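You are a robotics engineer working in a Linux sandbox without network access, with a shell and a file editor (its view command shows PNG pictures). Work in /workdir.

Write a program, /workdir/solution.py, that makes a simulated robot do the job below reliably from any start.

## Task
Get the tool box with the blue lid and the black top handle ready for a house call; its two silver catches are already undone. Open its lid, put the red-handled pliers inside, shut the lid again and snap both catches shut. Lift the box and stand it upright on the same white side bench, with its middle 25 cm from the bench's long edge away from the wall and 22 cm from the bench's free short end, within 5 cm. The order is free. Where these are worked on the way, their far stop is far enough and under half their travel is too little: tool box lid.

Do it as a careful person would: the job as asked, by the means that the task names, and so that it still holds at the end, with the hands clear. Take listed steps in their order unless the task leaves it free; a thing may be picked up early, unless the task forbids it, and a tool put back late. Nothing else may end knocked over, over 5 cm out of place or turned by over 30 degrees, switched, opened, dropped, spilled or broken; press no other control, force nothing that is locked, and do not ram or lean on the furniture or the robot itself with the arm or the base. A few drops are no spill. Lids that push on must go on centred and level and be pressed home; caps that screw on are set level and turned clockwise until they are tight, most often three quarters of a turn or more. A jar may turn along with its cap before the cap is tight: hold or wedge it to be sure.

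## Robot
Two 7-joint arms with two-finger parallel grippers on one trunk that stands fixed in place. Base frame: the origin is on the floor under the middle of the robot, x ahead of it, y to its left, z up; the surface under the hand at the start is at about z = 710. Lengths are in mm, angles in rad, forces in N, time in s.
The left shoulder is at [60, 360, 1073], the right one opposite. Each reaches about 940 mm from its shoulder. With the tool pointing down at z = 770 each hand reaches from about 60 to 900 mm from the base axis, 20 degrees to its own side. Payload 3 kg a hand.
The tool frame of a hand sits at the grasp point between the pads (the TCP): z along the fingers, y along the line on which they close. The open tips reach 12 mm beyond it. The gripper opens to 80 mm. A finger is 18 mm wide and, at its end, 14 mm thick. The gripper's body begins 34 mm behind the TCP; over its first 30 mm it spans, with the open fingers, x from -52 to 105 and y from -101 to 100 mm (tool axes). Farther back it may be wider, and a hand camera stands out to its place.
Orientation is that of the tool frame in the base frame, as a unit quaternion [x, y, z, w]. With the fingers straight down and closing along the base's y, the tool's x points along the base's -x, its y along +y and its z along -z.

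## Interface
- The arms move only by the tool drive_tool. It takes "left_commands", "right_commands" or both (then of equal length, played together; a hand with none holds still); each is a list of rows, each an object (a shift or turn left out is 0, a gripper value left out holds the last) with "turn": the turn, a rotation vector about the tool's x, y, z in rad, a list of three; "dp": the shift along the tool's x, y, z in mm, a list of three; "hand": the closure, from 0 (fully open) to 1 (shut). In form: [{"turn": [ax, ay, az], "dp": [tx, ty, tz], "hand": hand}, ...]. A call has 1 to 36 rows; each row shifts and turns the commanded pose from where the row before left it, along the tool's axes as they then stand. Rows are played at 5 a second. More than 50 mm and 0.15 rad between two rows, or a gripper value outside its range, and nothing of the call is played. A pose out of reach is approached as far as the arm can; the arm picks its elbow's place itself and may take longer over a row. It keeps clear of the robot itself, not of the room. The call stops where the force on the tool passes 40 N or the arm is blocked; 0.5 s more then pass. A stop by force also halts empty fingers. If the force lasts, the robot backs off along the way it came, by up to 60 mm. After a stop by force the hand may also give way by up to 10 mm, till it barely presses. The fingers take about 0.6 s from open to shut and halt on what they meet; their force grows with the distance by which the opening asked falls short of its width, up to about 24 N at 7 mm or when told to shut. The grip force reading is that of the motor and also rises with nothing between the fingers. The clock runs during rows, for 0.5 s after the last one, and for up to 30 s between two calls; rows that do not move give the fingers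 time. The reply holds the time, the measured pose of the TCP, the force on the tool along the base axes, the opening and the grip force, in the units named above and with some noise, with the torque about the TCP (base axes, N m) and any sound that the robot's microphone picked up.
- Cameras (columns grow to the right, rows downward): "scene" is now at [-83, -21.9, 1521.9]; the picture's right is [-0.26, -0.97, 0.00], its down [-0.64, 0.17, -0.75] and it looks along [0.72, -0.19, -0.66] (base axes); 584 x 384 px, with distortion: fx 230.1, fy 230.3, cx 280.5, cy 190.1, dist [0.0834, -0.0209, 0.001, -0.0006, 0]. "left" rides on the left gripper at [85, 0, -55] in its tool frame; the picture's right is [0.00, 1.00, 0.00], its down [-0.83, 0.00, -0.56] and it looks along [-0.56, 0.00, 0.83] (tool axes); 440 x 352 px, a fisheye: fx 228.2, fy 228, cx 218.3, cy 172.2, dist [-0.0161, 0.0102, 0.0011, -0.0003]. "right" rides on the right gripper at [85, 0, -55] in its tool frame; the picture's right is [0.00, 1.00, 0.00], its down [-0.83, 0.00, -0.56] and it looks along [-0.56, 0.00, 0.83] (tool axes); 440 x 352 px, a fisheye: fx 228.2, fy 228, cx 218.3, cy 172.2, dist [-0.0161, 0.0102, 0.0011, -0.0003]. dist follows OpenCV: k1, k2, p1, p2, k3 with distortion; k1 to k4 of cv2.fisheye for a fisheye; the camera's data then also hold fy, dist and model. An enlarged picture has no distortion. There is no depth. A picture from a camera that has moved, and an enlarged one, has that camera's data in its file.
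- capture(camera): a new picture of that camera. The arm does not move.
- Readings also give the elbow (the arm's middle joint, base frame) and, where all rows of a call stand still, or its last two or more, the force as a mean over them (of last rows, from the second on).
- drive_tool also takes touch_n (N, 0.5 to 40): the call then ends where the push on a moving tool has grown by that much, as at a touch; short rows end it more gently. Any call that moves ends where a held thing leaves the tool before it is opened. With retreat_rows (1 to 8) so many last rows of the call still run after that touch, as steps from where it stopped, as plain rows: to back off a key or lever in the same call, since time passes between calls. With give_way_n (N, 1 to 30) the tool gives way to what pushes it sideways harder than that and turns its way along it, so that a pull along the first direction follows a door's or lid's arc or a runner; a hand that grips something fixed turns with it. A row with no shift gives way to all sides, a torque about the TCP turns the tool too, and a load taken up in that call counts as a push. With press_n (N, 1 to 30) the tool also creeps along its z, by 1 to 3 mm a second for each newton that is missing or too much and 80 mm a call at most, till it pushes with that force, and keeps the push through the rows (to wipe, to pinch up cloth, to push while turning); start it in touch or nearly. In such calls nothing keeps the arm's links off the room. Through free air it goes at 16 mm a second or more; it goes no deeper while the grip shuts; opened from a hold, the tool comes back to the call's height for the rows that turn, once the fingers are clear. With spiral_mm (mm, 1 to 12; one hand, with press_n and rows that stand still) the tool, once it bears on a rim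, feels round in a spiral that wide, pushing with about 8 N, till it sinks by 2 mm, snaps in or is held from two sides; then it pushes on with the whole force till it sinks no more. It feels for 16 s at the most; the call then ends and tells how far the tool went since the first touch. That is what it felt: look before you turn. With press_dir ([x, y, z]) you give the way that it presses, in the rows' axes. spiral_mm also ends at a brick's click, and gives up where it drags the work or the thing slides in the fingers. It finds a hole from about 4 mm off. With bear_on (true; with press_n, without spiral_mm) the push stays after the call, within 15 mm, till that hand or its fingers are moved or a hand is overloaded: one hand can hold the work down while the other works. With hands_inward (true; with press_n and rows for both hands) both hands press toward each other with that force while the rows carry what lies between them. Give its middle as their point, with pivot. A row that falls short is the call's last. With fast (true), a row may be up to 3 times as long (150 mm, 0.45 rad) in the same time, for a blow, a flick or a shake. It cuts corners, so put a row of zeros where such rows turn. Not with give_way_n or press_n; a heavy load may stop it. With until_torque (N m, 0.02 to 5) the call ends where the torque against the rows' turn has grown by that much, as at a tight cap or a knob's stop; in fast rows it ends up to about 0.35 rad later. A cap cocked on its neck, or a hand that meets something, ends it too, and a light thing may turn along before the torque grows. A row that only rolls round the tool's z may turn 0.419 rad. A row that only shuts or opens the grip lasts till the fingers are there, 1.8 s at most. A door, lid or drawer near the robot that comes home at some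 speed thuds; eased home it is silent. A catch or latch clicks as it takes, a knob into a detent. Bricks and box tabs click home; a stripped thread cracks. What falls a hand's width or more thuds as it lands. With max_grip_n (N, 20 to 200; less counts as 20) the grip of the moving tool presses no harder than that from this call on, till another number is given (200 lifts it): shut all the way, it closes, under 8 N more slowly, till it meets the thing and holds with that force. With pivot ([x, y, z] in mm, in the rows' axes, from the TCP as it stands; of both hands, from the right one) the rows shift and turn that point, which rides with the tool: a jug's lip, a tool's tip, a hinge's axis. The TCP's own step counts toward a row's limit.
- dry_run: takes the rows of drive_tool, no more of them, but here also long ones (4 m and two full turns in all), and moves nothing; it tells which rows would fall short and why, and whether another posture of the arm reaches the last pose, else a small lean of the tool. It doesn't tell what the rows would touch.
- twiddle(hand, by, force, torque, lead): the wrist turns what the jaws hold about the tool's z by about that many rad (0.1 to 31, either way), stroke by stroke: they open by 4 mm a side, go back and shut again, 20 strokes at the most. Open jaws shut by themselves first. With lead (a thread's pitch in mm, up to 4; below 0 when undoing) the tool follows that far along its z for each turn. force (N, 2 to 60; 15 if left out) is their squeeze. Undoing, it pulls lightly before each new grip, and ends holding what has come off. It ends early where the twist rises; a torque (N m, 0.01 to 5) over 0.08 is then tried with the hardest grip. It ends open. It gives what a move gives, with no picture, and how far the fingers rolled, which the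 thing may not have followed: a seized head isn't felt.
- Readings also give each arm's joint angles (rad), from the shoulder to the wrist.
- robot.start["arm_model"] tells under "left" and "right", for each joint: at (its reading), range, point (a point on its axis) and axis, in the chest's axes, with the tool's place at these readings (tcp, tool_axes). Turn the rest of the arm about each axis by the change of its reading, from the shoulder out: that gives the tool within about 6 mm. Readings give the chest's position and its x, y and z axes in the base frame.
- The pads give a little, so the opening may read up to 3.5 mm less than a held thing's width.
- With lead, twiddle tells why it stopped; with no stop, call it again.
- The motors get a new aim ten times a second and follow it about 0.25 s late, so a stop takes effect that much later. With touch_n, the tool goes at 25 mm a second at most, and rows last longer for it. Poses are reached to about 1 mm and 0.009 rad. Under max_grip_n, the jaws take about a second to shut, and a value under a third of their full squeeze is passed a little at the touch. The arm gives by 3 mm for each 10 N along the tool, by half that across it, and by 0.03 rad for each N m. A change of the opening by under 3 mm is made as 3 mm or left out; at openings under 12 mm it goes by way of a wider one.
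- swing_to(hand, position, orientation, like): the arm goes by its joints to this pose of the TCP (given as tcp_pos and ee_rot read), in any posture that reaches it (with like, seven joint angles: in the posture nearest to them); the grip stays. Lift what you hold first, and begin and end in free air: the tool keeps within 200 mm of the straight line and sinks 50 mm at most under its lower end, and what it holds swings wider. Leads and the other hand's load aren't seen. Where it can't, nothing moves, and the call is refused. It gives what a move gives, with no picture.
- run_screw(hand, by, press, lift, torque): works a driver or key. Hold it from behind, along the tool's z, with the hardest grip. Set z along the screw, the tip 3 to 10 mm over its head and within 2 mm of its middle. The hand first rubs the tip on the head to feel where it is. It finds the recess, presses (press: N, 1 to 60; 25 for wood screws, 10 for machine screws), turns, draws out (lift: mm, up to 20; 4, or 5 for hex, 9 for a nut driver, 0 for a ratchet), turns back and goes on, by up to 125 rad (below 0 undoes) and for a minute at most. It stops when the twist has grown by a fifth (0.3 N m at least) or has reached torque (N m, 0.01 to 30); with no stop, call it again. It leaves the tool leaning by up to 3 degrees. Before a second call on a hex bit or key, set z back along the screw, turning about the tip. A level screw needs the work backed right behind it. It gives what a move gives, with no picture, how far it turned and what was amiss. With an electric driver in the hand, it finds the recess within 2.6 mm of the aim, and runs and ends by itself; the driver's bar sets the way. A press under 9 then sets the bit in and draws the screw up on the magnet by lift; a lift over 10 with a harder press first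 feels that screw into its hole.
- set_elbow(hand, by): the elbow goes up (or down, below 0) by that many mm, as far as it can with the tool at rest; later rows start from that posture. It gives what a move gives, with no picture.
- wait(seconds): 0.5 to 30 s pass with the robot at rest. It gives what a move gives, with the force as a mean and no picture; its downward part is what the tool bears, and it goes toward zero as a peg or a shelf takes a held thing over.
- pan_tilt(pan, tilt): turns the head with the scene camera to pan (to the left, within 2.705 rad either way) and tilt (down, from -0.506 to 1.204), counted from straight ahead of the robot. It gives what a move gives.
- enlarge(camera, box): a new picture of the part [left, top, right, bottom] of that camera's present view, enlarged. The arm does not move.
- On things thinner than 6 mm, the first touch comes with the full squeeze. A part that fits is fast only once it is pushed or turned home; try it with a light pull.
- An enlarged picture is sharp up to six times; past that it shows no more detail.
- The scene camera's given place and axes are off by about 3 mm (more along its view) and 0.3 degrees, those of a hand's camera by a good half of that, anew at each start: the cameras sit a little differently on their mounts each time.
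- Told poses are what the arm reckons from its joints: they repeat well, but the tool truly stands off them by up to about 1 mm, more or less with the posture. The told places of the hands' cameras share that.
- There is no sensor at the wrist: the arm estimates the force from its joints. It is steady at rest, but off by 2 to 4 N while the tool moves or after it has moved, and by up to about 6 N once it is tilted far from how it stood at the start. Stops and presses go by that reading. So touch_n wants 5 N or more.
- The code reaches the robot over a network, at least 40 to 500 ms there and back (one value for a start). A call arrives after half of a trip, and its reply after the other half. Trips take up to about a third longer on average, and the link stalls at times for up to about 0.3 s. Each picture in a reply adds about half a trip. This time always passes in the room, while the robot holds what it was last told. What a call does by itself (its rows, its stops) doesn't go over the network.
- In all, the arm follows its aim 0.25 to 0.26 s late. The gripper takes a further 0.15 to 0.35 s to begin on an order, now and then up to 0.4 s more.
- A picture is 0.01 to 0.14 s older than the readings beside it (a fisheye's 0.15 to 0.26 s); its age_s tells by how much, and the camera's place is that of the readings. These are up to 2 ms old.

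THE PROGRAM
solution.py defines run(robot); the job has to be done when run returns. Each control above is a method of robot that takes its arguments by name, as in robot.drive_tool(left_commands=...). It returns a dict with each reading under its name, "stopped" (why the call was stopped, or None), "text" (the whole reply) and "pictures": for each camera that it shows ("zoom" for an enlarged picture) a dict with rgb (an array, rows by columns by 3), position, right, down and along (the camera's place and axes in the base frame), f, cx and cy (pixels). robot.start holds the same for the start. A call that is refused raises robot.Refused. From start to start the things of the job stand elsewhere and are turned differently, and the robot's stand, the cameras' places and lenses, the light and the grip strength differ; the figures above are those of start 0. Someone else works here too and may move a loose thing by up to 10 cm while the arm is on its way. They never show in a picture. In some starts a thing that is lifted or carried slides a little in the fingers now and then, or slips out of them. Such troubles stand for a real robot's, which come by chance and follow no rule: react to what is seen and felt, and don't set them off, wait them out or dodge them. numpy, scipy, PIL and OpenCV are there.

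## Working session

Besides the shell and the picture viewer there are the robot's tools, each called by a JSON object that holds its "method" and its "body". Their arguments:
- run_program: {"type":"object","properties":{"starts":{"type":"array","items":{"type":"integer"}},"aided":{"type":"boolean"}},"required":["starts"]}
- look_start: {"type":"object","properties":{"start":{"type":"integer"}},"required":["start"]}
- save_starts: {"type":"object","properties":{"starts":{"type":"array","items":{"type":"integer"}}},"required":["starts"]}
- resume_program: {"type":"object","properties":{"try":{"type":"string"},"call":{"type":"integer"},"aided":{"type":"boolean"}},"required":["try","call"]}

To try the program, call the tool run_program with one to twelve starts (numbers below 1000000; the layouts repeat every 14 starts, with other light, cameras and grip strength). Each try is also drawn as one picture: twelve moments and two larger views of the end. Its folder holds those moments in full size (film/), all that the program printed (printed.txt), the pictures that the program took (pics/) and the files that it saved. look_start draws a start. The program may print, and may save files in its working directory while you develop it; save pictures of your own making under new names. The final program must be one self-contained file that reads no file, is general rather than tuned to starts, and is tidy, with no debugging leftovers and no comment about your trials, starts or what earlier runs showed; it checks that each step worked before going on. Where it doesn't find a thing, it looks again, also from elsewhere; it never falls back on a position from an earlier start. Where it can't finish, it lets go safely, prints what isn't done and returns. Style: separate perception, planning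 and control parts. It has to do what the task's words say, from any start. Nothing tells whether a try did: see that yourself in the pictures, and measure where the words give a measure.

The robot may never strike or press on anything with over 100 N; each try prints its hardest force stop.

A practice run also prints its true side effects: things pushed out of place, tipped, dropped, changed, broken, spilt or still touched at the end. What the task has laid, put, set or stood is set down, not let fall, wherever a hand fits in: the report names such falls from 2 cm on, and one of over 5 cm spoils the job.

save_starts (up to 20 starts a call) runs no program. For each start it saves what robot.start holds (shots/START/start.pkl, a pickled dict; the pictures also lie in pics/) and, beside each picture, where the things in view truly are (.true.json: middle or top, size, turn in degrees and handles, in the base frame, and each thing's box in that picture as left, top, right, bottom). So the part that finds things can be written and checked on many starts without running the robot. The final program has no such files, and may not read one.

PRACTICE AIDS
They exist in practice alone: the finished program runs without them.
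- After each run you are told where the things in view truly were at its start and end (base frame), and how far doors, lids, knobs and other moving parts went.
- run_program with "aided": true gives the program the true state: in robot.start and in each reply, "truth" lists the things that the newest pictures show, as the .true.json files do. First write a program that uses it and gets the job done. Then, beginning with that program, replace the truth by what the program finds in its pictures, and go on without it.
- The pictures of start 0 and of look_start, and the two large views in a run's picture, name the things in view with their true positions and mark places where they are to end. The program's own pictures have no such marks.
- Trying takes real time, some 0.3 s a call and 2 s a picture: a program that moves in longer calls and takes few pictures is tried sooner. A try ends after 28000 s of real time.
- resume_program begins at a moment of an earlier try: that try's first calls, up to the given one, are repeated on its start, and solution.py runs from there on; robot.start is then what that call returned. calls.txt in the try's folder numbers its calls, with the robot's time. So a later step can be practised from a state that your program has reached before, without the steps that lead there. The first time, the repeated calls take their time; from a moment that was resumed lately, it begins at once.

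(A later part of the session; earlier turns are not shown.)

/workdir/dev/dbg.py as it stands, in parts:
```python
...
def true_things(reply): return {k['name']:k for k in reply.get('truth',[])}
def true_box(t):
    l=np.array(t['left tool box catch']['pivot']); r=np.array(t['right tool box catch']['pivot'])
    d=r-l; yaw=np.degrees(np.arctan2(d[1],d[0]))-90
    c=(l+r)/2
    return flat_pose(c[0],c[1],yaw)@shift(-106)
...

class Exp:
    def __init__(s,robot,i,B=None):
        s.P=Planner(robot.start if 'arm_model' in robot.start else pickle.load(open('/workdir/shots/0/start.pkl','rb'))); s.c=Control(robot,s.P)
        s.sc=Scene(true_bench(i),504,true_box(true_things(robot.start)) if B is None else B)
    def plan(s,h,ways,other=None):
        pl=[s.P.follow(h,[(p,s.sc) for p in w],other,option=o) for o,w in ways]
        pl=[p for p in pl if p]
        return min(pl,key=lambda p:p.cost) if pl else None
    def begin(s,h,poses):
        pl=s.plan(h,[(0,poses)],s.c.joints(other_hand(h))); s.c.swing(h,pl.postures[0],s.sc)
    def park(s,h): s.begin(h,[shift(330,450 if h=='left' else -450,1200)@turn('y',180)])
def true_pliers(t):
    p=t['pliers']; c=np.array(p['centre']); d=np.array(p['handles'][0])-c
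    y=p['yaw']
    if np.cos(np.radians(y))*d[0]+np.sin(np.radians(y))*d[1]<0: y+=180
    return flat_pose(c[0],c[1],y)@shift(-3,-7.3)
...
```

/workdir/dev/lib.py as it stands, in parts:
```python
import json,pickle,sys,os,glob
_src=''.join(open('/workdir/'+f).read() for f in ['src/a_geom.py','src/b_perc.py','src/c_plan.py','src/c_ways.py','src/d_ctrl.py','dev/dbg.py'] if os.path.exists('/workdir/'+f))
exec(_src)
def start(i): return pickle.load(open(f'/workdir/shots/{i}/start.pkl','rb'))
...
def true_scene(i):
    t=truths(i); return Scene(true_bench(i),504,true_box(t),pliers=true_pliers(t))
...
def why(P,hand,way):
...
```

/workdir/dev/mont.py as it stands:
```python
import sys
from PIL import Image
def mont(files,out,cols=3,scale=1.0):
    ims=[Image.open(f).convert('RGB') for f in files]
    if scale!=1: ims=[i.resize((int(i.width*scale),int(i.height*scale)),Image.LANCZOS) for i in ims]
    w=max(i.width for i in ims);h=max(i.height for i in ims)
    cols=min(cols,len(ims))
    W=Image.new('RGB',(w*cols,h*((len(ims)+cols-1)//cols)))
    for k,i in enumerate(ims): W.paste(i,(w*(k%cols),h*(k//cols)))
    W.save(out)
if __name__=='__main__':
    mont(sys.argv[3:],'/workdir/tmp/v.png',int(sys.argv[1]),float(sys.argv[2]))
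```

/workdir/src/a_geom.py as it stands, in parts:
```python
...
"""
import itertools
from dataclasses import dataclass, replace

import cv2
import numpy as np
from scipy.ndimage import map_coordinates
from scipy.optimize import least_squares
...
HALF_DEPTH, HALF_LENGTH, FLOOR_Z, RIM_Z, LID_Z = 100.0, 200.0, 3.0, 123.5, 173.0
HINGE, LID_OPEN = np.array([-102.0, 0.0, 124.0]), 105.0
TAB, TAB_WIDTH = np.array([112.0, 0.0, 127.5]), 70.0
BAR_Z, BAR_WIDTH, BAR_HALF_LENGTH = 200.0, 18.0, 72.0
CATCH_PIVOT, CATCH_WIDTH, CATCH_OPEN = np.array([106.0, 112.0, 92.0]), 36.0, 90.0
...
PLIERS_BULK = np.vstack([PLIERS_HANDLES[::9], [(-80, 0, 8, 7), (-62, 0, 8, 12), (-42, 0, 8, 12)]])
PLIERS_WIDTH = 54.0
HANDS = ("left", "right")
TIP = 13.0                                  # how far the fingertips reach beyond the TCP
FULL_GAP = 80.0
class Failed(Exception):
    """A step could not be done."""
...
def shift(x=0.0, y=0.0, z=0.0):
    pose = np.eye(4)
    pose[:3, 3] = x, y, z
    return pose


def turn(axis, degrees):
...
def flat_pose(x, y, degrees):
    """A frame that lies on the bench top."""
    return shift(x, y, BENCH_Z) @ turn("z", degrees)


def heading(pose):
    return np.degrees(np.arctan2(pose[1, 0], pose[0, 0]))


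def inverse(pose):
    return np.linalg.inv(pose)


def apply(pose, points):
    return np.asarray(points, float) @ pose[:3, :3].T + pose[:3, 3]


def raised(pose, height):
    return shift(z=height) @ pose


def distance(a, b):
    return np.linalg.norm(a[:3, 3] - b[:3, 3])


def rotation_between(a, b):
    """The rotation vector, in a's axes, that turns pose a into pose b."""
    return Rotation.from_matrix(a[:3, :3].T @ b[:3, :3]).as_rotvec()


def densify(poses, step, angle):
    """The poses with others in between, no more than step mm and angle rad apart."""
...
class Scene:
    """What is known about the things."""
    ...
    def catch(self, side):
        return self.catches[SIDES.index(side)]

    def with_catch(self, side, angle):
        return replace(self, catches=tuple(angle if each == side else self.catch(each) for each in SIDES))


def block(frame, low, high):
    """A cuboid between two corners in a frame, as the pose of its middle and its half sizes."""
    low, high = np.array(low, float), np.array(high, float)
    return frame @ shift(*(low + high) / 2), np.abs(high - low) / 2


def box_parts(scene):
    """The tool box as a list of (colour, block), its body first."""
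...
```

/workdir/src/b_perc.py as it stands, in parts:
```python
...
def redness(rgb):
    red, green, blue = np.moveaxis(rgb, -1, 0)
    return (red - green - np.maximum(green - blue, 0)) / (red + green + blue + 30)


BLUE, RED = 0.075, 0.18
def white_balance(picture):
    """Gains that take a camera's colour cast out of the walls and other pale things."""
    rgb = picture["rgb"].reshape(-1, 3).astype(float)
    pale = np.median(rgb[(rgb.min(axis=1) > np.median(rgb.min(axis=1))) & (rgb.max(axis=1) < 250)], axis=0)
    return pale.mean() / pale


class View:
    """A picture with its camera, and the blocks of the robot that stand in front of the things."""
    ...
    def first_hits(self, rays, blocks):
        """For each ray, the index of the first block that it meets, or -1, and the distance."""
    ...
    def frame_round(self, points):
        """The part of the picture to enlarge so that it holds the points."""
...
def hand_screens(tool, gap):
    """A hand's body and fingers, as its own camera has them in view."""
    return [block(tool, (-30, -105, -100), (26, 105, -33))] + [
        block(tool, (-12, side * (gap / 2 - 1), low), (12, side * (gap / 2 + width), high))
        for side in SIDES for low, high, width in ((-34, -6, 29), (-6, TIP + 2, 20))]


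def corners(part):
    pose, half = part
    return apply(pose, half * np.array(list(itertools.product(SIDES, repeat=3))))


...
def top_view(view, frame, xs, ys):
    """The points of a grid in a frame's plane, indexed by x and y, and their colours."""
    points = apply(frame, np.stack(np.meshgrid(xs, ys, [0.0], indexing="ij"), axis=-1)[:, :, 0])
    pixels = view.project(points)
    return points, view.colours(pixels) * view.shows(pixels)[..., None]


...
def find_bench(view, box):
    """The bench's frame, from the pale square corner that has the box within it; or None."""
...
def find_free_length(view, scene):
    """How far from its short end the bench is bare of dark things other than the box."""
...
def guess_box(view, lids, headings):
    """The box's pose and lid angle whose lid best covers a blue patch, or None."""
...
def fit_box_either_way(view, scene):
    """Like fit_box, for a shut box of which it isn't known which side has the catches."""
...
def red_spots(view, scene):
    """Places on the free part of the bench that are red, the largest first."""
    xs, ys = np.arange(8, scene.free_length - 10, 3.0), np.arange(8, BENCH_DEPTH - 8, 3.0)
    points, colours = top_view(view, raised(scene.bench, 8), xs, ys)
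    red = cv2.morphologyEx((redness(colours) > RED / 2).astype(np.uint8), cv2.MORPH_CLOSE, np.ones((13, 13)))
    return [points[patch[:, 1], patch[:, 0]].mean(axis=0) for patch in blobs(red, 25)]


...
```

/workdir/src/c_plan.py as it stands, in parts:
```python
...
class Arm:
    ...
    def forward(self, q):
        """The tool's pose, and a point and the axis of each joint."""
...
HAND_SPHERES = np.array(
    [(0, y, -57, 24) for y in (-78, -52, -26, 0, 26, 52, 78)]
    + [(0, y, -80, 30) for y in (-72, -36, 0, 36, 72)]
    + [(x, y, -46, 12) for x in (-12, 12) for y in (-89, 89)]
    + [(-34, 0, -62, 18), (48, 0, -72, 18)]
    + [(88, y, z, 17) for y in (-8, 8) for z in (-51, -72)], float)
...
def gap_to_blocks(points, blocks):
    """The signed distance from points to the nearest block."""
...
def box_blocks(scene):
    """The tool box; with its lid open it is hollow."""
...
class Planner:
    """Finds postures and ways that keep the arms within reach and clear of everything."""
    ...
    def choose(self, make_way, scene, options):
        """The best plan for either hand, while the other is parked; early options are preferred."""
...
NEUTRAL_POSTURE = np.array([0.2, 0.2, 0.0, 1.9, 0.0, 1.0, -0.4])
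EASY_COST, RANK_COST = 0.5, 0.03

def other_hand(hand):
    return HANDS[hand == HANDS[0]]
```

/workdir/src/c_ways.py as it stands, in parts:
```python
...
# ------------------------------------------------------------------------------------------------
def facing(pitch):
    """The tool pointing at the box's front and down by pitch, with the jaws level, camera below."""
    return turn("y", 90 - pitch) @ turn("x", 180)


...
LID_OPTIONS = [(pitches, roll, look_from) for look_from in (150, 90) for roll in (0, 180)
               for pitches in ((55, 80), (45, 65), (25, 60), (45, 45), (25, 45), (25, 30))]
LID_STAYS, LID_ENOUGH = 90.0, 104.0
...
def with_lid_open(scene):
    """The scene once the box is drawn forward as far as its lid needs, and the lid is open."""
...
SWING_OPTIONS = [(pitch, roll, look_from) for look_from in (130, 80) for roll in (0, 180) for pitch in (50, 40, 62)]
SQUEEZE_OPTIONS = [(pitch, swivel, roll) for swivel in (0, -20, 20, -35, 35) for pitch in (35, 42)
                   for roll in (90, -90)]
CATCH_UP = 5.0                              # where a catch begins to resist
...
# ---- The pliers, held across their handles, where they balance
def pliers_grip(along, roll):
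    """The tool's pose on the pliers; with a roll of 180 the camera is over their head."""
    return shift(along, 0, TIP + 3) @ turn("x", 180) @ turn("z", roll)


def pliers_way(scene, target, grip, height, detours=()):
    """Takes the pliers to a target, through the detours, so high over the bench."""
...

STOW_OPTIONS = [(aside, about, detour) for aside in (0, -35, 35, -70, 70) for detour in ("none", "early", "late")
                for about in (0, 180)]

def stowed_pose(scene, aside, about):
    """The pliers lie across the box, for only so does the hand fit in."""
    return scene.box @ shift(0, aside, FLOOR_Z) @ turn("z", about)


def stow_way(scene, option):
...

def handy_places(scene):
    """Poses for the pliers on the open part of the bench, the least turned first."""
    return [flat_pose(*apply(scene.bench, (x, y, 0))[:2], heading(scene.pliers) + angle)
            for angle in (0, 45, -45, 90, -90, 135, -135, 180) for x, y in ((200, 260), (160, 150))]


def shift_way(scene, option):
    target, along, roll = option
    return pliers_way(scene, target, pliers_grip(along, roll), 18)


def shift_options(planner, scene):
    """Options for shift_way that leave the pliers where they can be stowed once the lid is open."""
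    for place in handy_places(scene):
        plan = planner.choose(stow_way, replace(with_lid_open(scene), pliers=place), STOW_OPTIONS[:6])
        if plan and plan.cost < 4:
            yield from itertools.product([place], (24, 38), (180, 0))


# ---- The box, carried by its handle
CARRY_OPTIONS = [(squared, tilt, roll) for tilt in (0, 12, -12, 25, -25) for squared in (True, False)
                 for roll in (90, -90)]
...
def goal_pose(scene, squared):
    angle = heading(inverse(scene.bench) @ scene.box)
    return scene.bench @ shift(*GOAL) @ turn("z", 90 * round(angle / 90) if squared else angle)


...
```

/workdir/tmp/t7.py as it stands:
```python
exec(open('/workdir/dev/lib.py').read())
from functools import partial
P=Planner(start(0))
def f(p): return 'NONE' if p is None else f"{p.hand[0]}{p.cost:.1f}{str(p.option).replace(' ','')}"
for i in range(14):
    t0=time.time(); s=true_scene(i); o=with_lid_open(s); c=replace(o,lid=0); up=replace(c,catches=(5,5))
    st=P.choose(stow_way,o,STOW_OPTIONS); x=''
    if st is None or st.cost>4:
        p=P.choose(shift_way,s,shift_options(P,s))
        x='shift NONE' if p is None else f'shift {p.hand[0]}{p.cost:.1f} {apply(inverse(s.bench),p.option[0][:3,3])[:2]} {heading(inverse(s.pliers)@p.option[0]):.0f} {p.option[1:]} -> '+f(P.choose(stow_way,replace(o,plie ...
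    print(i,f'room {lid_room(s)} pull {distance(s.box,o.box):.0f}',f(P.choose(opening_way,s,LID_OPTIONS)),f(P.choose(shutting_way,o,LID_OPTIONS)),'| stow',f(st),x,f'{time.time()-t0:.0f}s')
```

```bash
cd /workdir && python3 - <<'E'
p='src/c_ways.py'; s=open(p).read()
s=s.replace('''def pliers_grip(along, roll):
    """The tool's pose on the pliers; with a roll of 180 the camera is over their head."""
    return shift(along, 0, TIP + 3) @ turn("x", 180) @ turn("z", roll)
''','''def pliers_grip(along, roll, lean=0):
    """The tool's pose on the pliers; with a roll of 180 the camera is over their head."""
    return shift(along, 0, TIP + 3 + abs(lean) / 12) @ turn("y", lean) @ turn("x", 180) @ turn("z", roll)
''')
s=s.replace('''    target, along, roll = option
    return pliers_way(scene, target, pliers_grip(along, roll), 18)
''','''    target, lean, along, roll = option
    return pliers_way(scene, target, pliers_grip(along, roll, lean), 18)
''')
s=s.replace('''STOW_OPTIONS[:6])
        if plan and plan.cost < 4:
            yield from itertools.product([place], (24, 38), (180, 0))
''','''STOW_OPTIONS[:10])
        if plan and plan.cost < HARD_COST:
            yield from itertools.product([place], (0, -25, 25), (24, 38), (180, 0))
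''')
s=s.replace('''STOW_OPTIONS = [(aside, about, detour) for aside in (0, -35, 35, -70, 70) for detour in ("none", "early", "late")
''','''STOW_OPTIONS = [(aside, about, detour) for detour in ("none", "early", "late") for aside in (0, -35, 35, -70, 70)
''')
open(p,'w').write(s)
p='src/c_plan.py'; s=open(p).read()
s=s.replace("EASY_COST, RANK_COST = 0.5, 0.03","EASY_COST, HARD_COST, RANK_COST = 0.5, 4.0, 0.03")
open(p,'w').write(s)
p='src/b_perc.py'; s=open(p).read()
open(p,'w').write(s)
E
cat > src/d_ctrl.py <<'E'

# ------------------------------------------------------------------------------------------------
# Control
# ------------------------------------------------------------------------------------------------
class Control:
    """Moves the robot and keeps its latest readings and the poses that it was told to hold."""

    def __init__(self, robot, planner):
        self.robot, self.planner = robot, planner
        self.reply = dict(robot.start)
        self.aim = {hand: self.tool(hand) for hand in HANDS}
        self.clicks = 0

    def call(self, name, **arguments):
        try:
            reply = getattr(self.robot, name)(**arguments)
        except self.robot.Refused as refusal:
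            raise Failed(f"{name} was refused: {refusal}")
        self.reply.update(reply)
        self.clicks += reply["text"].count("click")
        return reply

    def tool(self, hand):
        pose = shift(*self.reply[hand + "_tcp_pos"])
        pose[:3, :3] = Rotation.from_quat(self.reply[hand + "_ee_rot"]).as_matrix()
        return pose

    def joints(self, hand):
        return np.array(self.reply[hand + "_joint angles"])

    def gap(self, hand):
        return self.reply[hand + "_finger_gap"]

    def picture(self, camera, frame=None):
        if frame:
            return self.call("enlarge", camera=camera, box=frame)["pictures"]["zoom"]
        self.call("wait", seconds=0.5)
        return self.call("capture", camera=camera)["pictures"][camera]

    def turn_head(self, pan, tilt):
        self.call("pan_tilt", pan=float(pan), tilt=float(tilt))

    def grip(self, hand, gap):
        rows = [{"hand": float(np.clip(1 - gap / FULL_GAP, 0, 1))}, {}, {}]
        self.call("drive_tool", **{hand + "_commands": rows})
        return self.gap(hand)

    def move(self, hand, poses, speed, **options):
        """Drives the tool through poses, at mm/s. Tells whether it got to the end."""
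        dense = densify([self.aim[hand]] + list(poses), speed / 5, min(0.1, speed / 500))
        for first in range(0, len(dense) - 1, 36):
            part = dense[first:first + 37]
            rows = [{"dp": (inverse(a) @ b)[:3, 3].tolist(), "turn": rotation_between(a, b).tolist()}
                    for a, b in zip(part, part[1:])]
            reply = self.call("drive_tool", **{hand + "_commands": rows}, **options)
            if reply["stopped"] or "out of reach" in reply["text"]:
                self.aim[hand] = self.tool(hand)
                return False
            self.aim[hand] = part[-1]
        return True

    def swing(self, hand, posture, scene):
        """Takes the arm through free air into a posture."""
        arm = self.planner.arms[hand]
        if np.abs(posture - self.joints(hand)).max() < 0.03:
            return
        stops = self.planner.swing(hand, self.joints(hand), posture, scene, self.joints(other_hand(hand)))
        if stops is None:
            raise Failed(f"there is no free way for the {hand} arm")
        for stop in stops:
            begin = self.joints(hand)
            count = int(np.ceil(np.abs((stop - begin) * (1, 1, 1, 1, 0.6, 0.6, 0.4)).max() / 0.7))
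            for q in np.linspace(begin, stop, count + 1)[1:]:
                pose = arm.forward(q)[0][0]
                reply = self.call("swing_to", hand=hand, position=pose[:3, 3].tolist(), like=q.tolist(),
                                  orientation=Rotation.from_matrix(pose[:3, :3]).as_quat().tolist())
                self.aim[hand] = self.tool(hand) if reply["stopped"] else pose
                if reply["stopped"]:
                    raise Failed(f"the {hand} arm was stopped: {reply['stopped']}")

    def park(self, hand, scene):
        self.swing(hand, self.planner.parked[hand], scene)

E
python3 tmp/t7.py; grep -rh "out of reach\|fell short\|falls short" runs/*/printed.txt | head -5
```

```text
0 room 105.0 pull 0 l0.9((45,65),0,150) l0.2((45,65),0,150) | stow NONE shift r1.7 [160. 150.] -45 (0, 24, 0) -> l2.5(0,180,'none') 19s
1 room 25.0 pull 85 l1.1((25,30),180,150) l1.1((25,30),180,150) | stow l1.6(-35,180,'none')  13s
2 room 105.0 pull 0 l0.5((55,80),180,150) l0.5((45,65),180,150) | stow l1.5(0,180,'none')  7s
3 room 74.0 pull 55 r0.9((25,30),180,150) r0.9((25,30),180,150) | stow l1.7(0,0,'none')  9s
4 room 105.0 pull 0 l0.5((45,45),180,150) l0.6((45,45),180,150) | stow l1.7(0,0,'none')  8s
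5 room 105.0 pull 0 l0.9((55,80),0,90) l0.1((45,65),0,150) | stow r3.2(70,0,'early')  7s
6 room 104.0 pull 0 r1.0((25,30),180,150) r0.9((25,30),180,150) | stow l1.9(0,0,'none')  9s
7 room 105.0 pull 0 l0.7((45,45),0,150) l0.5((45,45),0,150) | stow NONE shift NONE 12s
8 room 99.0 pull 10 l2.5((25,30),180,150) l2.8((25,30),180,150) | stow NONE shift l0.3 [200. 260.] 0 (0, 38, 180) -> l1.6(-35,0,'none') 12s
9 room 105.0 pull 0 l0.5((45,45),0,150) l0.3((45,45),0,150) | stow r1.9(70,180,'none')  6s
10 room 105.0 pull 0 l1.5((25,30),180,150) l1.6((25,30),180,150) | stow l1.7(-35,0,'none')  9s
11 room 58.0 pull 65 l2.2((25,30),180,150) l2.6((25,30),180,150) | stow NONE shift l0.2 [200. 260.] -0 (0, 24, 180) -> l1.6(-35,0,'none') 13s
12 room 65.0 pull 55 l2.8((45,45),0,150) NONE | stow l1.7(0,0,'none')  8s
13 room 105.0 pull 0 l0.7((45,45),180,150) l0.7((45,45),180,150) | stow l1.7(0,180,'none')  7s
[11.7] right  p [ 336.9 -109.7 1016.1] err [23.11 -3.36 18.09] 0.221 F [ 0.8 -4.2 -1.3] T [-0.11  0.16  0.14] gap 79.9 gf 0.0 q [ 1.1  -0.73 -0.59  3.03  2.72  0.53 -0.22] stop=None ["right hand out of reach, approached as far as the arm can: row 21 (row 21: the arm would meet the robot's body; short by 14.0 mm and 0.105 rad)", "right joints allow a turn about the tool's z of: [0.0, -3.491]"]
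[12.5] right  p [ 336.8 -109.9 1016. ] err [ -6.35 -35.43 210.04] 0.672 F [ 0.6 -4.2 -1.3] T [-0.1   0.14  0.13] gap 79.9 gf 0.1 q [ 1.1  -0.73 -0.59  3.03  2.72  0.53 -0.22] stop=None ["right hand out of reach, approached as far as the arm can: row 1 (row 1: the arm would meet the robot's body; short by 35.0 mm and 0.105 rad)", "right joints allow a turn about the tool's z of: [0.0, -3.491]"]
[13.8] right  p [ 336.9 -109.9 1016. ] err [23.11 -3.56 17.99] 0.221 F [ 1.  -4.5 -1. ] T [-0.12  0.18  0.16] gap 79.9 gf 0.1 q [ 1.1  -0.73 -0.59  3.03  2.72  0.53 -0.22] stop=None ["right hand out of reach, approached as far as the arm can: row 1 (row 1: the arm would meet the robot's body; short by 15.0 mm and 0.105 rad)", "right joints allow a turn about the tool's z of: [0.0, -3.491]"]
[14.6] right  p [ 336.9 -109.9 1016. ] err [-93.89  68.68  50.62] 0.429 F [ 0.9 -4.5 -1.3] T [-0.1   0.17  0.16] gap 79.9 gf 0.0 q [ 1.1  -0.73 -0.59  3.03  2.72  0.53 -0.22] stop=None ["right hand out of reach, approached as far as the arm can: row 1 (row 1: the arm would meet the robot's body; short by 32.0 mm and 0.105 rad)", "right joints allow a turn about the tool's z of: [0.0, -3.491]"]
[15.4] right  p [ 336.8 -109.9 1016. ] err [-119.41   41.09  144.53] 0.678 F [ 0.6 -4.3 -1.2] T [-0.1   0.17  0.13] gap 79.9 gf 0.0 q [ 1.1  -0.73 -0.59  3.03  2.72  0.53 -0.22] stop=None ["right hand out of reach, approached as far as the arm can: row 1 (row 1: the arm would meet the robot's body; short by 32.0 mm and 0.105 rad)", "right joints allow a turn about the tool's z of: [0.0, -3.491]"]
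```

```bash
cd /workdir && cat > tmp/t8.py <<'E'
exec(open('/workdir/dev/lib.py').read())
P=Planner(start(0))
for i in (7,):
    s=true_scene(i)
    ops=list(shift_options(P,s)); print(len(ops), apply(inverse(s.bench),ops[0][0][:3,3]),heading(inverse(s.bench)@ops[0][0]))
    for op in ops[:12]:
        for h in HANDS: print(h,op[1:],why(P,h,shift_way(s,op)))
    o=with_lid_open(s)
    for op in STOW_OPTIONS[:2]+STOW_OPTIONS[10:12]:
        for h in HANDS: print(h,op,why(P,h,stow_way(o,op)))
E
python3 tmp/t8.py; python3 dev/mont.py 1 2 shots/7/pics/000_scene.png
```

```text
12 [160. 150.   0.] -51.00000000000001
left (0, 24, 180) seg 1/6 arrived True M [0.71, 38.85, 0.58] box sph 26:1 room sph 4:39 q [ 1.5  0.6 -0.8  2.2  0.7  0.6  0.9] at [199.8 199.6 109.8]
right (0, 24, 180) seg 1/6 arrived True M [0.81, 23.21, 0.58] box sph 26:1 room sph 3:23 q [ 1.6  0.7 -0.8  2.1  0.8  0.7 -0.5] at [199.8 199.6 109.8]
left (0, 24, 0) seg 1/6 arrived True M [0.71, 35.51, 0.58] box sph 29:1 room sph 4:36 q [ 1.5  0.6 -0.8  2.2  0.8  0.6 -2.3] at [199.8 199.6 109.8]
right (0, 24, 0) seg 1/6 arrived True M [0.11, 38.55, 0.58] box sph 29:1 room sph 3:39 q [ 1.5  0.6 -0.7  2.2  0.7  0.6 -3.5] at [199.8 199.6 109.8]
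left (0, 38, 180) seg 1/6 arrived True M [0.72, 46.14, -4.72] box sph 26:-5 room sph 4:46 q [ 1.5  0.6 -0.8  2.2  0.7  0.6  0.9] at [196.8 185.9 109.8]
right (0, 38, 180) seg 1/6 arrived True M [0.86, 28.4, -4.73] box sph 26:-5 room sph 3:28 q [ 1.6  0.7 -0.8  2.1  0.8  0.7 -0.5] at [196.8 185.9 109.8]
left (0, 38, 0) seg 1/6 arrived True M [0.72, 43.74, -4.72] box sph 29:-5 room sph 4:44 q [ 1.5  0.6 -0.8  2.2  0.7  0.6 -2.3] at [196.8 185.9 109.8]
right (0, 38, 0) seg 1/6 arrived True M [0.11, 42.93, -4.73] box sph 29:-5 room sph 3:43 q [ 1.5  0.6 -0.7  2.1  0.7  0.7 -3.5] at [196.8 185.9 109.8]
left (-25, 24, 180) seg 3/6 arrived True M [0.33, 43.44, 0.36] box sph 27:20 room sph 34:28 q [ 1.1  0.8 -0.5  2.2 -0.8 -0.2  1.2] at [149.3 236.9  36.1]
right (-25, 24, 180) seg 3/6 arrived True M [0.67, 14.4, 0.7] box sph 27:20 room sph 3:14 q [ 1.6  0.9 -0.7  2.3  0.5  0.2  1. ] at [149.3 236.9  36.1]
left (-25, 24, 0) seg 3/6 arrived True M [0.53, 74.91, -0.88] box sph 34:-1 room sph 30:60 q [ 1.2  0.7 -0.5  2.2 -0.9 -0.  -1.4] at [168.3 222.9  36.1]
right (-25, 24, 0) seg 3/6 arrived True M [0.08, 7.25, -0.65] box sph 34:-1 room sph 2:7 q [ 1.6  1.1 -1.   1.9 -1.8 -0.5 -0.2] at [168.3 222.9  36.1]
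left (-25, 38, 180) seg 3/6 arrived True M [0.4, 41.12, -3.08] box sph 27:-3 room sph 34:28 q [ 0.6  0.8 -0.   2.  -1.  -0.2  0.7] at [124.3 254.7  36.1]
right (-25, 38, 180) seg 3/6 arrived True M [0.09, 42.12, -1.91] box sph 27:-2 room sph 34:28 q [ 1.2  0.7 -0.5  2.2 -0.3  0.4  2. ] at [124.3 254.7  36.1]
left (-25, 38, 0) seg 3/6 arrived True M [0.54, 73.19, -5.32] box sph 34:-5 room sph 30:60 q [ 1.2  0.7 -0.5  2.2 -0.9 -0.  -1.5] at [163.8 217.2  36.1]
right (-25, 38, 0) seg 3/6 arrived True M [0.05, 8.43, -5.24] box sph 34:-5 room sph 2:8 q [ 1.5  1.1 -1.   1.9 -1.8 -0.5 -0.2] at [163.8 217.2  36.1]
left (25, 24, 180) seg 0/6 arrived True M [0.84, 61.88, -17.01] box sph 26:-17 room sph 30:155 q [0.3 0.4 0.2 2.1 0.4 0.8 0.9] at [188.3 148.  131.4]
right (25, 24, 180) seg 0/6 arrived True M [0.81, 61.94, -17.01] box sph 26:-17 room sph 30:155 q [ 0.1  0.9  0.8  1.5 -0.5  1.4  0.4] at [188.3 148.  131.4]
left (25, 24, 0) seg 0/6 arrived True M [0.84, 61.91, -17.01] box sph 29:-17 room sph 32:123 q [-0.5  0.8  1.   2.1 -0.4  0.8 -1.7] at [188.3 148.  131.4]
right (25, 24, 0) seg 0/6 arrived True M [0.29, 61.85, -17.01] box sph 29:-17 room sph 2:82 q [ 1.2  0.8 -0.6  1.5  0.5  1.4 -3.4] at [188.3 148.  131.4]
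left (25, 38, 180) seg 0/6 arrived True M [0.88, 59.75, -17.01] box sph 26:-17 room sph 30:155 q [ 0.7  0.5 -0.2  2.1  0.6  0.9  0.7] at [185.3 134.4 131.4]
right (25, 38, 180) seg 0/6 arrived True M [0.87, 59.81, -17.01] box sph 26:-17 room sph 1:143 q [ 0.9  0.8 -0.2  1.5  0.1  1.3 -0. ] at [185.3 134.4 131.4]
left (25, 38, 0) seg 0/6 arrived True M [0.9, 59.78, -17.01] box sph 29:-17 room sph 32:123 q [ 0.9  0.5 -0.4  2.1  0.7  1.  -2.5] at [185.3 134.4 131.4]
right (25, 38, 0) seg 0/6 arrived True M [0.55, 59.72, -17.01] box sph 29:-17 room sph 32:123 q [-0.   1.2  1.1  1.4 -0.9  1.6 -2.6] at [185.3 134.4 131.4]
left (0, 0, 'none') seg 1/6 arrived True M [0.75, 30.79, 0.62] box sph 26:1 room sph 4:31 q [ 1.6  0.7 -0.8  2.2  0.9  0.6  0.8] at [199.8 199.6  78.5]
right (0, 0, 'none') seg 1/6 arrived True M [0.83, 31.05, 0.62] box sph 26:1 room sph 3:31 q [ 1.6  0.7 -0.8  2.1  0.9  0.6 -0.5] at [199.8 199.6  78.5]
left (0, 180, 'none') seg 1/6 arrived True M [0.75, 30.79, 0.62] box sph 26:1 room sph 4:31 q [ 1.6  0.7 -0.8  2.2  0.9  0.6  0.8] at [199.8 199.6  78.5]
right (0, 180, 'none') seg 1/6 arrived True M [0.83, 31.05, 0.62] box sph 26:1 room sph 3:31 q [ 1.6  0.7 -0.8  2.1  0.9  0.6 -0.5] at [199.8 199.6  78.5]
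left (0, 0, 'early') seg 1/7 arrived True M [0.75, 30.79, 0.62] box sph 26:1 room sph 4:31 q [ 1.6  0.7 -0.8  2.2  0.9  0.6  0.8] at [199.8 199.6  78.5]
right (0, 0, 'early') seg 1/7 arrived True M [0.83, 31.05, 0.62] box sph 26:1 room sph 3:31 q [ 1.6  0.7 -0.8  2.1  0.9  0.6 -0.5] at [199.8 199.6  78.5]
left (0, 180, 'early') seg 1/7 arrived True M [0.75, 30.79, 0.62] box sph 26:1 room sph 4:31 q [ 1.6  0.7 -0.8  2.2  0.9  0.6  0.8] at [199.8 199.6  78.5]
right (0, 180, 'early') seg 1/7 arrived True M [0.83, 31.05, 0.62] box sph 26:1 room sph 3:31 q [ 1.6  0.7 -0.8  2.1  0.9  0.6 -0.5] at [199.8 199.6  78.5]
```

View /workdir/tmp/v.png

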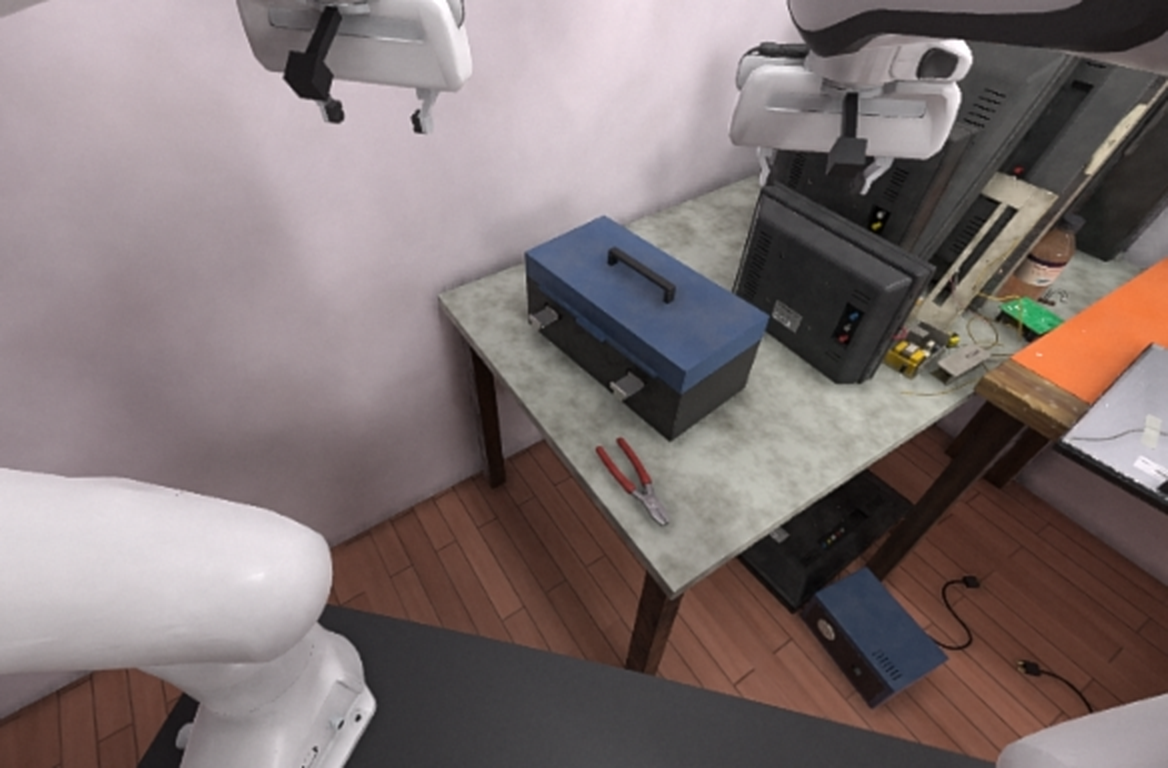

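```bash
cd /workdir && python3 - <<'E'
p='src/c_ways.py'; s=open(p).read()
a=s.index('def handy_places'); b=s.index('def shift_way')
s=s[:a]+'''def handy_places(scene):
    """Poses for the pliers on the open part of the bench with room for the hand, the nearest first."""
    places = []
    for x, y, angle in itertools.product((110, 200, 290), (100, 180, 260), (0, 45, -45, 90, -90, 135, -135, 180)):
        place = flat_pose(*apply(scene.bench, (x, y, 0))[:2], heading(scene.pliers) + angle)
        hand = apply(place @ pliers_grip(24, 180), HAND_SPHERES[:, :3])
        if ((gap_to_blocks(hand, box_blocks(scene)) - HAND_SPHERES[:, 3]).min() > 25
                and apply(inverse(scene.bench), apply(place, PLIERS_BULK[:, :3]))[:, :2].min() > 30):
            places.append((distance(place, scene.pliers) + 2 * abs(angle), len(places), place))
    return [place for *_, place in sorted(places)]


'''+s[b:]
s=s.replace('''    for place in handy_places(scene):
        plan = planner.choose(stow_way, replace(with_lid_open(scene), pliers=place), STOW_OPTIONS[:10])
        if plan and plan.cost < HARD_COST:
            yield from itertools.product([place], (0, -25, 25), (24, 38), (180, 0))
''','''    later = with_lid_open(scene)
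    plans = ((place, planner.choose(stow_way, replace(later, pliers=place), STOW_OPTIONS[:10]))
             for place in handy_places(later))
    for place in itertools.islice((place for place, plan in plans if plan and plan.cost < HARD_COST), 6):
        yield from itertools.product([place], (0, -25, 25), (24, 38), (180, 0))
''')
open(p,'w').write(s)
E
sed -i 's/for i in range(14):/for i in (0,7,8,11):/' tmp/t7.py; python3 tmp/t7.py
```

```text
0 room 105.0 pull 0 l0.9((45,65),0,150) l0.2((45,65),0,150) | stow NONE shift r0.4 [200. 100.] -0 (0, 24, 180) -> l1.6(0,180,'none') 11s
7 room 105.0 pull 0 l0.7((45,45),0,150) l0.5((45,45),0,150) | stow NONE shift l0.8 [110. 100.] -45 (-25, 24, 0) -> r1.8(35,0,'none') 10s
8 room 99.0 pull 10 l2.5((25,30),180,150) l2.8((25,30),180,150) | stow NONE shift l0.3 [110. 260.] 0 (0, 38, 180) -> l1.6(-35,0,'none') 11s
11 room 58.0 pull 65 l2.2((25,30),180,150) l2.6((25,30),180,150) | stow NONE shift l0.2 [200. 260.] -0 (0, 24, 180) -> l1.6(-35,0,'none') 13s
```

```bash
cd /workdir && python3 - <<'E'
p='src/a_geom.py'; s=open(p).read()
s=s.replace('''import itertools
from dataclasses import dataclass, replace
''','''import itertools
from collections import Counter
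from contextlib import contextmanager, suppress
from dataclasses import dataclass, replace
from functools import partial
''')
open(p,'w').write(s)
p='src/b_perc.py'; s=open(p).read()
s+='''

def pliers_in_box(view, scene):
    """Whether red handles are seen within the walls of the open box."""
    xs, ys = np.arange(-HALF_DEPTH + 8, HALF_DEPTH - 7, 3.0), np.arange(-HALF_LENGTH + 8, HALF_LENGTH - 7, 3.0)
    points, colours = top_view(view, raised(scene.box, FLOOR_Z + 8), xs, ys)
    seen = view.first_hits(points - view.origin, box_blocks(scene) + view.screens)[1] > 1
    return 9 * np.sum(seen & (redness(colours) > RED)) > 300


class Eyes:
    """Takes pictures and brings the scene up to date with them."""

    def __init__(self, control, start):
        self.control, self.head = control, start["head pan, tilt"]
        self.gains = {camera: white_balance(picture) for camera, picture in start["pictures"].items()}

    def view(self, camera, frame=None):
        picture = self.control.picture(camera, frame)
        screens = hand_screens(self.control.tool(camera), self.control.gap(camera)) if camera in HANDS else []
        return View(picture, self.gains[camera], screens)

    def head_views(self):
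        """Views from the head, turned one way after another."""
        for pan, tilt in ((0, 0), (0.35, 0.1), (-0.35, 0.1)):
            self.control.turn_head(self.head[0] + pan, self.head[1] + tilt)
            yield self.view("scene")

    def enlarged_box(self, view, scene):
        return self.view("scene", view.frame_round(np.vstack([corners(part) for _, part in box_parts(scene)])))

    def survey(self):
        """The scene with the bench and the shut box."""
        for view in self.head_views():
            guess = guess_box(view, [0], range(0, 180, 5))
            scene = guess and replace(NOWHERE, box=guess[0])
            scene = scene and fit_box_either_way(self.enlarged_box(view, scene), scene)
            bench = scene and find_bench(view, scene.box)
            if bench is not None:
                scene = replace(scene, bench=bench)
                return replace(scene, free_length=find_free_length(view, scene))
        raise Failed("the tool box and its bench were not found")

    def box_from_head(self, scene):
        for view in self.head_views():
            guess = guess_box(view, (0, 70, 85, LID_OPEN), heading(scene.box) + np.arange(-60, 61, 5))
            guessed = guess and replace(scene, box=guess[0], lid=guess[1])
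            found = guessed and fit_box(self.enlarged_box(view, guessed), guessed)
            if found:
                return found
        raise Failed("the tool box was not found")

    def pliers_from_head(self, scene):
        for view in self.head_views():
            for spot in red_spots(view, scene)[:3]:
                close = self.view("scene", view.frame_round(corners((shift(*spot), np.array([90, 90, 5])))))
                pliers = find_pliers(close, spot, 80)
                if pliers is not None:
                    return pliers
        return None

    def box_from_hand(self, hand, scene):
        found = fit_box(self.view(hand), scene)
        if not found:
            raise Failed("the tool box is not as expected")
        return found

    def catch_from_hand(self, side, hand, scene):
        view = self.view(hand)
        found = fit_box(view, scene)
        angle = found and fit_catch(view, found, side)
        if angle is None:
            raise Failed("the catch is not where expected")
        return found.with_catch(side, angle)

    def pliers_from_hand(self, hand, scene):
        pliers = find_pliers(self.view(hand), scene.pliers[:3, 3], 220)
        if pliers is None:
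            raise Failed("the pliers are not where they were")
        return replace(scene, pliers=pliers)

'''
open(p,'w').write(s)
p='src/a_geom.py'; s=open(p).read()
s=s.replace('''def block(frame, low, high):''','''NOWHERE = Scene(flat_pose(6000, 0, 0), 0.0, flat_pose(6000, 0, 0))       # before anything is found


def block(frame, low, high):''')
open(p,'w').write(s)
p='src/c_ways.py'; s=open(p).read()
s=s.replace('''# ---- The box, carried by its handle''','''# ---- Looking down with a hand's camera
LOOK_OPTIONS = [(lean, angle) for lean in (34, 15) for angle in range(0, 360, 60)]


def looking_way(point, scene, option):
    lean, angle = option
    camera = flat_pose(*point[:2], angle) @ turn("x", 180) @ turn("y", lean - 34) @ shift(z=-420)
    return [(camera @ turn("y", 34) @ shift(-85, 0, 55), scene)]


# ---- The box, carried by its handle''')
open(p,'w').write(s)
E
cat > src/e_job.py <<'E'

# ------------------------------------------------------------------------------------------------
# The job
# ------------------------------------------------------------------------------------------------
SPEED, FEELING_SPEED, GENTLE_SPEED = 65.0, 25.0, 10.0
ATTEMPTS = 6


def poses_of(way):
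    return [pose for pose, _ in way]


class Job:
    """The steps of the job, each of which checks its result, and what they have got done."""

    def __init__(self, robot):
        self.planner = Planner(robot.start)
        self.control = Control(robot, self.planner)
        self.eyes = Eyes(self.control, robot.start)
        self.scene = NOWHERE
        self.stowed = self.placed = False
        self.aside = 0.0                    # where the pliers lie along the box
        self.latched = set()

    def steps_left(self):
        steps = [(self.scene is NOWHERE, "find the tool box", self.survey),
                 (not self.stowed and self.scene.lid < LID_STAYS, "open the lid", self.open_lid),
                 (not self.stowed, "put the pliers in", self.stow_pliers),
                 (not self.stowed or self.scene.lid > 0, "shut the lid", self.shut_lid),
                 (-1 not in self.latched, "snap the left catch", partial(self.latch, -1)),
                 (1 not in self.latched, "snap the right catch", partial(self.latch, 1)),
                 (not self.placed, "carry the box to its place", self.carry)]
        return [(name, step) for due, name, step in steps if due]

    # ---- Moves that all steps share
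    def park(self):
        for hand in sorted(HANDS, key=lambda hand: -self.control.tool(hand)[2, 3]):
            self.control.park(hand, self.scene)

    def go_to(self, plan):
        if plan is None:
            raise Failed("neither arm can get there")
        self.control.park(other_hand(plan.hand), self.scene)
        self.control.swing(plan.hand, plan.postures[0], self.scene)
        return plan.hand

    def can_follow(self, hand, way):
        way = [(self.control.tool(hand), way[0][1]), *way]
        return self.planner.follow(hand, way, self.control.joints(other_hand(hand)), self.control.joints(hand))

    def reach(self, make_way, options, look):
        """Brings a hand to where a way begins. Gives it, the way as seen from there, and its option."""
        for _ in range(3):
            plan = self.planner.choose(make_way, self.scene, options)
            hand = self.go_to(plan)
            self.scene = look(hand, self.scene)
            way = make_way(self.scene, plan.option)
            if distance(self.control.tool(hand), way[0][0]) < 25 and self.can_follow(hand, way):
                return hand, way, plan.option
        raise Failed("the hand found no way from where it looked")

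    def follow(self, hand, poses, speed=SPEED, **options):
        if not self.control.move(hand, poses, speed, **options):
            raise Failed(self.control.reply["stopped"] or "a pose was out of reach")

    @contextmanager
    def holding(self, hand, way, widths):
        """Grasps where the way says, and lets go afterwards; if it fails, where the thing was taken."""
        grasp = way[1][0]
        try:
            self.follow(hand, [way[0][0], grasp @ shift(z=-45)])
            self.follow(hand, [grasp], FEELING_SPEED, touch_n=10)
            if not widths[0] < self.control.grip(hand, 0) < widths[1]:
                raise Failed("the jaws missed their hold")
            yield
        except Failed:
            if 5 < self.control.gap(hand) < FULL_GAP - 3:
                self.put_back(hand, way)
            raise
        finally:
            self.control.grip(hand, FULL_GAP)
            back = self.control.aim[hand] @ inverse(way[-2][0]) @ way[-1][0]
            self.control.move(hand, [back], SPEED)

    def put_back(self, hand, way):
        poses = densify(poses_of(way[1:-1]), 10, 0.1)
        passed = np.argmin([distance(pose, self.control.tool(hand)) for pose in poses])
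        self.control.move(hand, poses[passed::-1], FEELING_SPEED, touch_n=20)

    def recover(self):
        """Clears the view and finds the box again."""
        self.scene = replace(self.scene, load=None) if self.scene is not NOWHERE else NOWHERE
        self.park()
        if self.scene is not NOWHERE:
            self.scene = replace(self.eyes.box_from_head(self.scene), pliers=None)

    # ---- The steps
    def survey(self):
        self.park()
        self.scene = self.eyes.survey()

    def find_pliers(self):
        """Looks from the head, and then from above: into the open box and over the bench."""
        pliers = self.eyes.pliers_from_head(self.scene)
        points = [self.scene.box[:3, 3]] + [apply(self.scene.bench, (250, y, 0)) for y in (200, 550)]
        for point in points if pliers is None else []:
            plan = self.planner.choose(partial(looking_way, point), self.scene, LOOK_OPTIONS)
            if plan is None:
                continue
            view = self.eyes.view(self.go_to(plan))
            if self.scene.lid > LID_STAYS and pliers_in_box(view, self.scene):
                self.stowed = True
                return
            pliers = find_pliers(view, point, 400)
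            if pliers is not None:
                break
        if pliers is None:
            raise Failed("the pliers were not found")
        self.scene = replace(self.scene, pliers=pliers)

    def make_pliers_handy(self):
        """Finds the pliers, and lays them elsewhere if they can't be stowed from where they lie."""
        if self.scene.pliers is None:
            self.find_pliers()
        if self.stowed:
            return
        plan = self.planner.choose(stow_way, with_lid_open(self.scene), STOW_OPTIONS)
        if plan and plan.cost < HARD_COST:
            return
        options = list(shift_options(self.planner, self.scene))
        hand, way, (place, *_) = self.reach(shift_way, options, self.eyes.pliers_from_hand)
        with self.holding(hand, way, PLIERS_GAPS):
            self.follow(hand, poses_of(way[2:-2]))
            self.control.move(hand, [way[-2][0]], GENTLE_SPEED, touch_n=6)
        self.scene = self.eyes.pliers_from_hand(hand, replace(self.scene, pliers=place))

    def open_lid(self):
        self.make_pliers_handy()
        hand, way, _ = self.reach(opening_way, LID_OPTIONS, self.eyes.box_from_hand)
        with self.holding(hand, way, (TAB_WIDTH - 5, TAB_WIDTH + 4)):
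            self.follow(hand, poses_of(way[2:-1]))
            self.scene = way[-1][1]
        self.scene = self.eyes.box_from_hand(hand, self.scene)

    def stow_pliers(self):
        self.make_pliers_handy()
        if self.stowed:
            return
        hand, way, (self.aside, about, _) = self.reach(stow_way, STOW_OPTIONS, self.eyes.pliers_from_hand)
        with self.holding(hand, way, PLIERS_GAPS):
            self.follow(hand, [way[2][0]])
            load = find_held_pliers(self.eyes.view(hand), self.control.tool(hand), way[3][1].load)
            self.follow(hand, poses_of(way[3:-2]))
            view = self.eyes.view(hand)
            self.scene = fit_box(view, self.scene) or self.scene
            load = find_held_pliers(view, self.control.tool(hand), way[3][1].load)
            down = stowed_pose(self.scene, self.aside, about) @ inverse(way[3][1].load)
            self.follow(hand, [raised(down, distance(way[-3][0], way[-2][0]))])
            self.follow(hand, [raised(down, 20)], FEELING_SPEED, touch_n=8)
            self.control.move(hand, [raised(down, -2)], GENTLE_SPEED, touch_n=6)
        self.stowed = pliers_in_box(self.eyes.view(hand), self.scene)
        if not self.stowed:
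            raise Failed("the pliers are not seen in the box")

    def shut_lid(self):
        hand, way, _ = self.reach(shutting_way, LID_OPTIONS, self.eyes.box_from_hand)
        with self.holding(hand, way, (TAB_WIDTH - 5, TAB_WIDTH + 4)):
            self.follow(hand, poses_of(way[2:-2]))
            self.control.move(hand, [way[-2][0]], GENTLE_SPEED * 2, touch_n=10)
            self.scene = way[-1][1]
        self.scene = self.eyes.box_from_hand(hand, self.scene)

    def latch(self, side):
        look = partial(self.eyes.catch_from_hand, side)
        clicks = self.control.clicks
        if self.scene.catch(side) > 3 * CATCH_UP:
            hand, way, _ = self.reach(partial(swing_way, side), SWING_OPTIONS, look)
            with self.holding(hand, way, (CATCH_WIDTH - 5, CATCH_WIDTH + 4)):
                self.follow(hand, poses_of(way[2:-1]), 40)
                self.scene = way[-1][1]
        hand, way, _ = self.reach(partial(squeeze_way, side), SQUEEZE_OPTIONS, look)
        with self.holding(hand, way, (45, 65)):
            pass
        self.scene = look(hand, self.scene)
        if self.control.clicks == clicks:
            raise Failed("the catch did not snap")
        self.latched.add(side)

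    def carry(self):
        hand, way, _ = self.reach(partial(carry_way, self.aside), CARRY_OPTIONS, self.eyes.box_from_hand)
        with self.holding(hand, way, (BAR_WIDTH - 5, BAR_WIDTH + 4)):
            self.follow(hand, poses_of(way[2:-2]))
            self.control.move(hand, [raised(way[-2][0], -3)], GENTLE_SPEED, touch_n=20)
            self.scene = way[-1][1]
        self.recover()
        self.placed = distance(self.scene.box, goal_pose(self.scene, False)) < 25
        if not self.placed:
            raise Failed("the box is not in its place")


PLIERS_GAPS = (PLIERS_WIDTH - 7, PLIERS_WIDTH + 4)


def run(robot):
    job, failures = Job(robot), Counter()
    while steps := job.steps_left():
        name, step = steps[0]
        if failures[name] == ATTEMPTS:
            print("Not done:", ", ".join(name for name, _ in steps))
            return
        try:
            step()
        except Failed as failure:
            print(f"Could not {name}: {failure}")
            failures[name] += 1
            with suppress(Failed):
                job.recover()
    print("The tool box is packed, latched and in its place.")
E
cat > dev/hook.py <<'E'

# ---- dev hook: logs estimates against the truth, saves views
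import os
_LOG={'n':0,'truth':{},'i':None}
def _err(a,b):
    if b is None: return 'none'
    r=inverse(a)@b; return f"{r[0,3]:.1f},{r[1,3]:.1f},{heading(r):.1f}deg"
_call=Control.call
def call(self,name,**k):
    r=_call(self,name,**k); _LOG['truth'].update(true_things(r)); _LOG['c']=self
    extra=[l for l in r['text'].split('\n') if l.startswith(('stopped','heard')) or 'out of reach' in l]
    if extra: print(f"  [{r['time_s']:.0f}] {name}", [e[:110] for e in extra],{h[0]:r[h+'_finger_gap'] for h in HANDS})
    return r
Control.call=call
_view=Eyes.view
def view(self,camera,frame=None):
    v=_view(self,camera,frame); _LOG['n']+=1; v.n=_LOG['n']; v.camera=camera; v.tool=self.control.tool(camera) if camera in HANDS else None
    return v
Eyes.view=view
def _save(kind,v,*args):
    d=dict(v.__dict__); d['rgb']=v.rgb.astype(np.float16)
    pickle.dump((d,[a.__dict__ if isinstance(a,Scene) else a for a in args],dict(_LOG['truth'])),open(f'{v.n:02d}_{kind}.pkl','wb'))
def _tb():
    t=_LOG['truth']; return true_box(t) if 'left tool box catch' in t and 'right tool box catch' in t else None
_fit_box=fit_box
def fit_box(v,sc,*a):
    r=_fit_box(v,sc,*a); _save('box',v,sc); t=_LOG['truth']; B=_tb()
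    print(f" #{v.n} {v.camera} box {fit_box.last[1]:.2f} dz {fit_box.last[0][2]:.1f}",'FAIL' if not r else f"lid {r.lid:.1f}",'' if B is None else f"prior {_err(B,sc.box)} fit {_err(B,r.box if r else None)} true lid {t.get('tool box lid',{}).get('now')}")
    return r
_fit_catch=fit_catch
def fit_catch(v,sc,side):
    r=_fit_catch(v,sc,side); _save('catch',v,sc,side); t=_LOG['truth'].get(('left','right')[side>0]+' tool box catch',{})
    print(f" #{v.n} catch {side} {r and round(r,1)} true {t.get('now')}"); return r
_find_pliers=find_pliers
def find_pliers(v,*a):
    find_pliers.last=None; r=_find_pliers(v,*a); _save('pliers',v,*a); t=_LOG['truth']
    print(f" #{v.n} {v.camera} pliers {find_pliers.last}",_err(true_pliers(t),r) if 'pliers' in t else r is not None); return r
_find_held=find_held_pliers
def find_held_pliers(v,tool,load):
    find_held_pliers.last=None; r=_find_held(v,tool,load); _save('held',v,tool,load); t=_LOG['truth'].get('pliers',{})
    d=None if r is None else inverse(load)@r
    print(f" #{v.n} held {find_held_pliers.last}",None if d is None else (d[:3,3],np.degrees(rotation_between(np.eye(4),d))),'true tilt',t.get('tilt')); return r
_choose=Planner.choose
_goto=Job.go_to
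def go_to(self,plan):
    if plan: print(f"[{self.control.reply['time_s']:.0f}] plan {plan.hand} {plan.cost:.1f}",[o for o in plan.option if not isinstance(o,np.ndarray)])
    return _goto(self,plan)
Job.go_to=go_to
_grip=Control.grip
def grip(self,h,g):
    r=_grip(self,h,g)
    if g==0: print(f"  gap {r} gf {self.reply[h+'_gripper_force']}")
    return r
Control.grip=grip
E
cat > mk.sh <<'E'
#!/bin/bash
cd /workdir
cat src/a_geom.py src/b_perc.py src/c_plan.py src/c_ways.py src/d_ctrl.py src/e_job.py > solution.py
if [ "$1" != final ]; then cat dev/dbg.py dev/hook.py "$@" >> solution.py; fi
python3 -c "import ast;ast.parse(open('solution.py').read())"
E
chmod +x mk.sh; python3 - <<'E'
p='/workdir/dev/dbg.py'; s=open(p).read()
a=s.index('def facing'); b=s.index('class Exp')
s=s[:a]+s[b:]
open(p,'w').write(s)
p='/workdir/dev/lib.py'; s=open(p).read()
s=s.replace("'src/d_ctrl.py',","'src/d_ctrl.py','src/e_job.py',")
s+='''
def load(f):
    d,args,t=pickle.load(open(f,'rb')); v=View.__new__(View); v.__dict__.update(d); v.rgb=v.rgb.astype(np.float32)
    return v,[Scene(**a) if isinstance(a,dict) else a for a in args],t
'''
open(p,'w').write(s)
E
./mk.sh && python3 -c "exec(open('solution.py').read())"
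```

```text
(no output)
```

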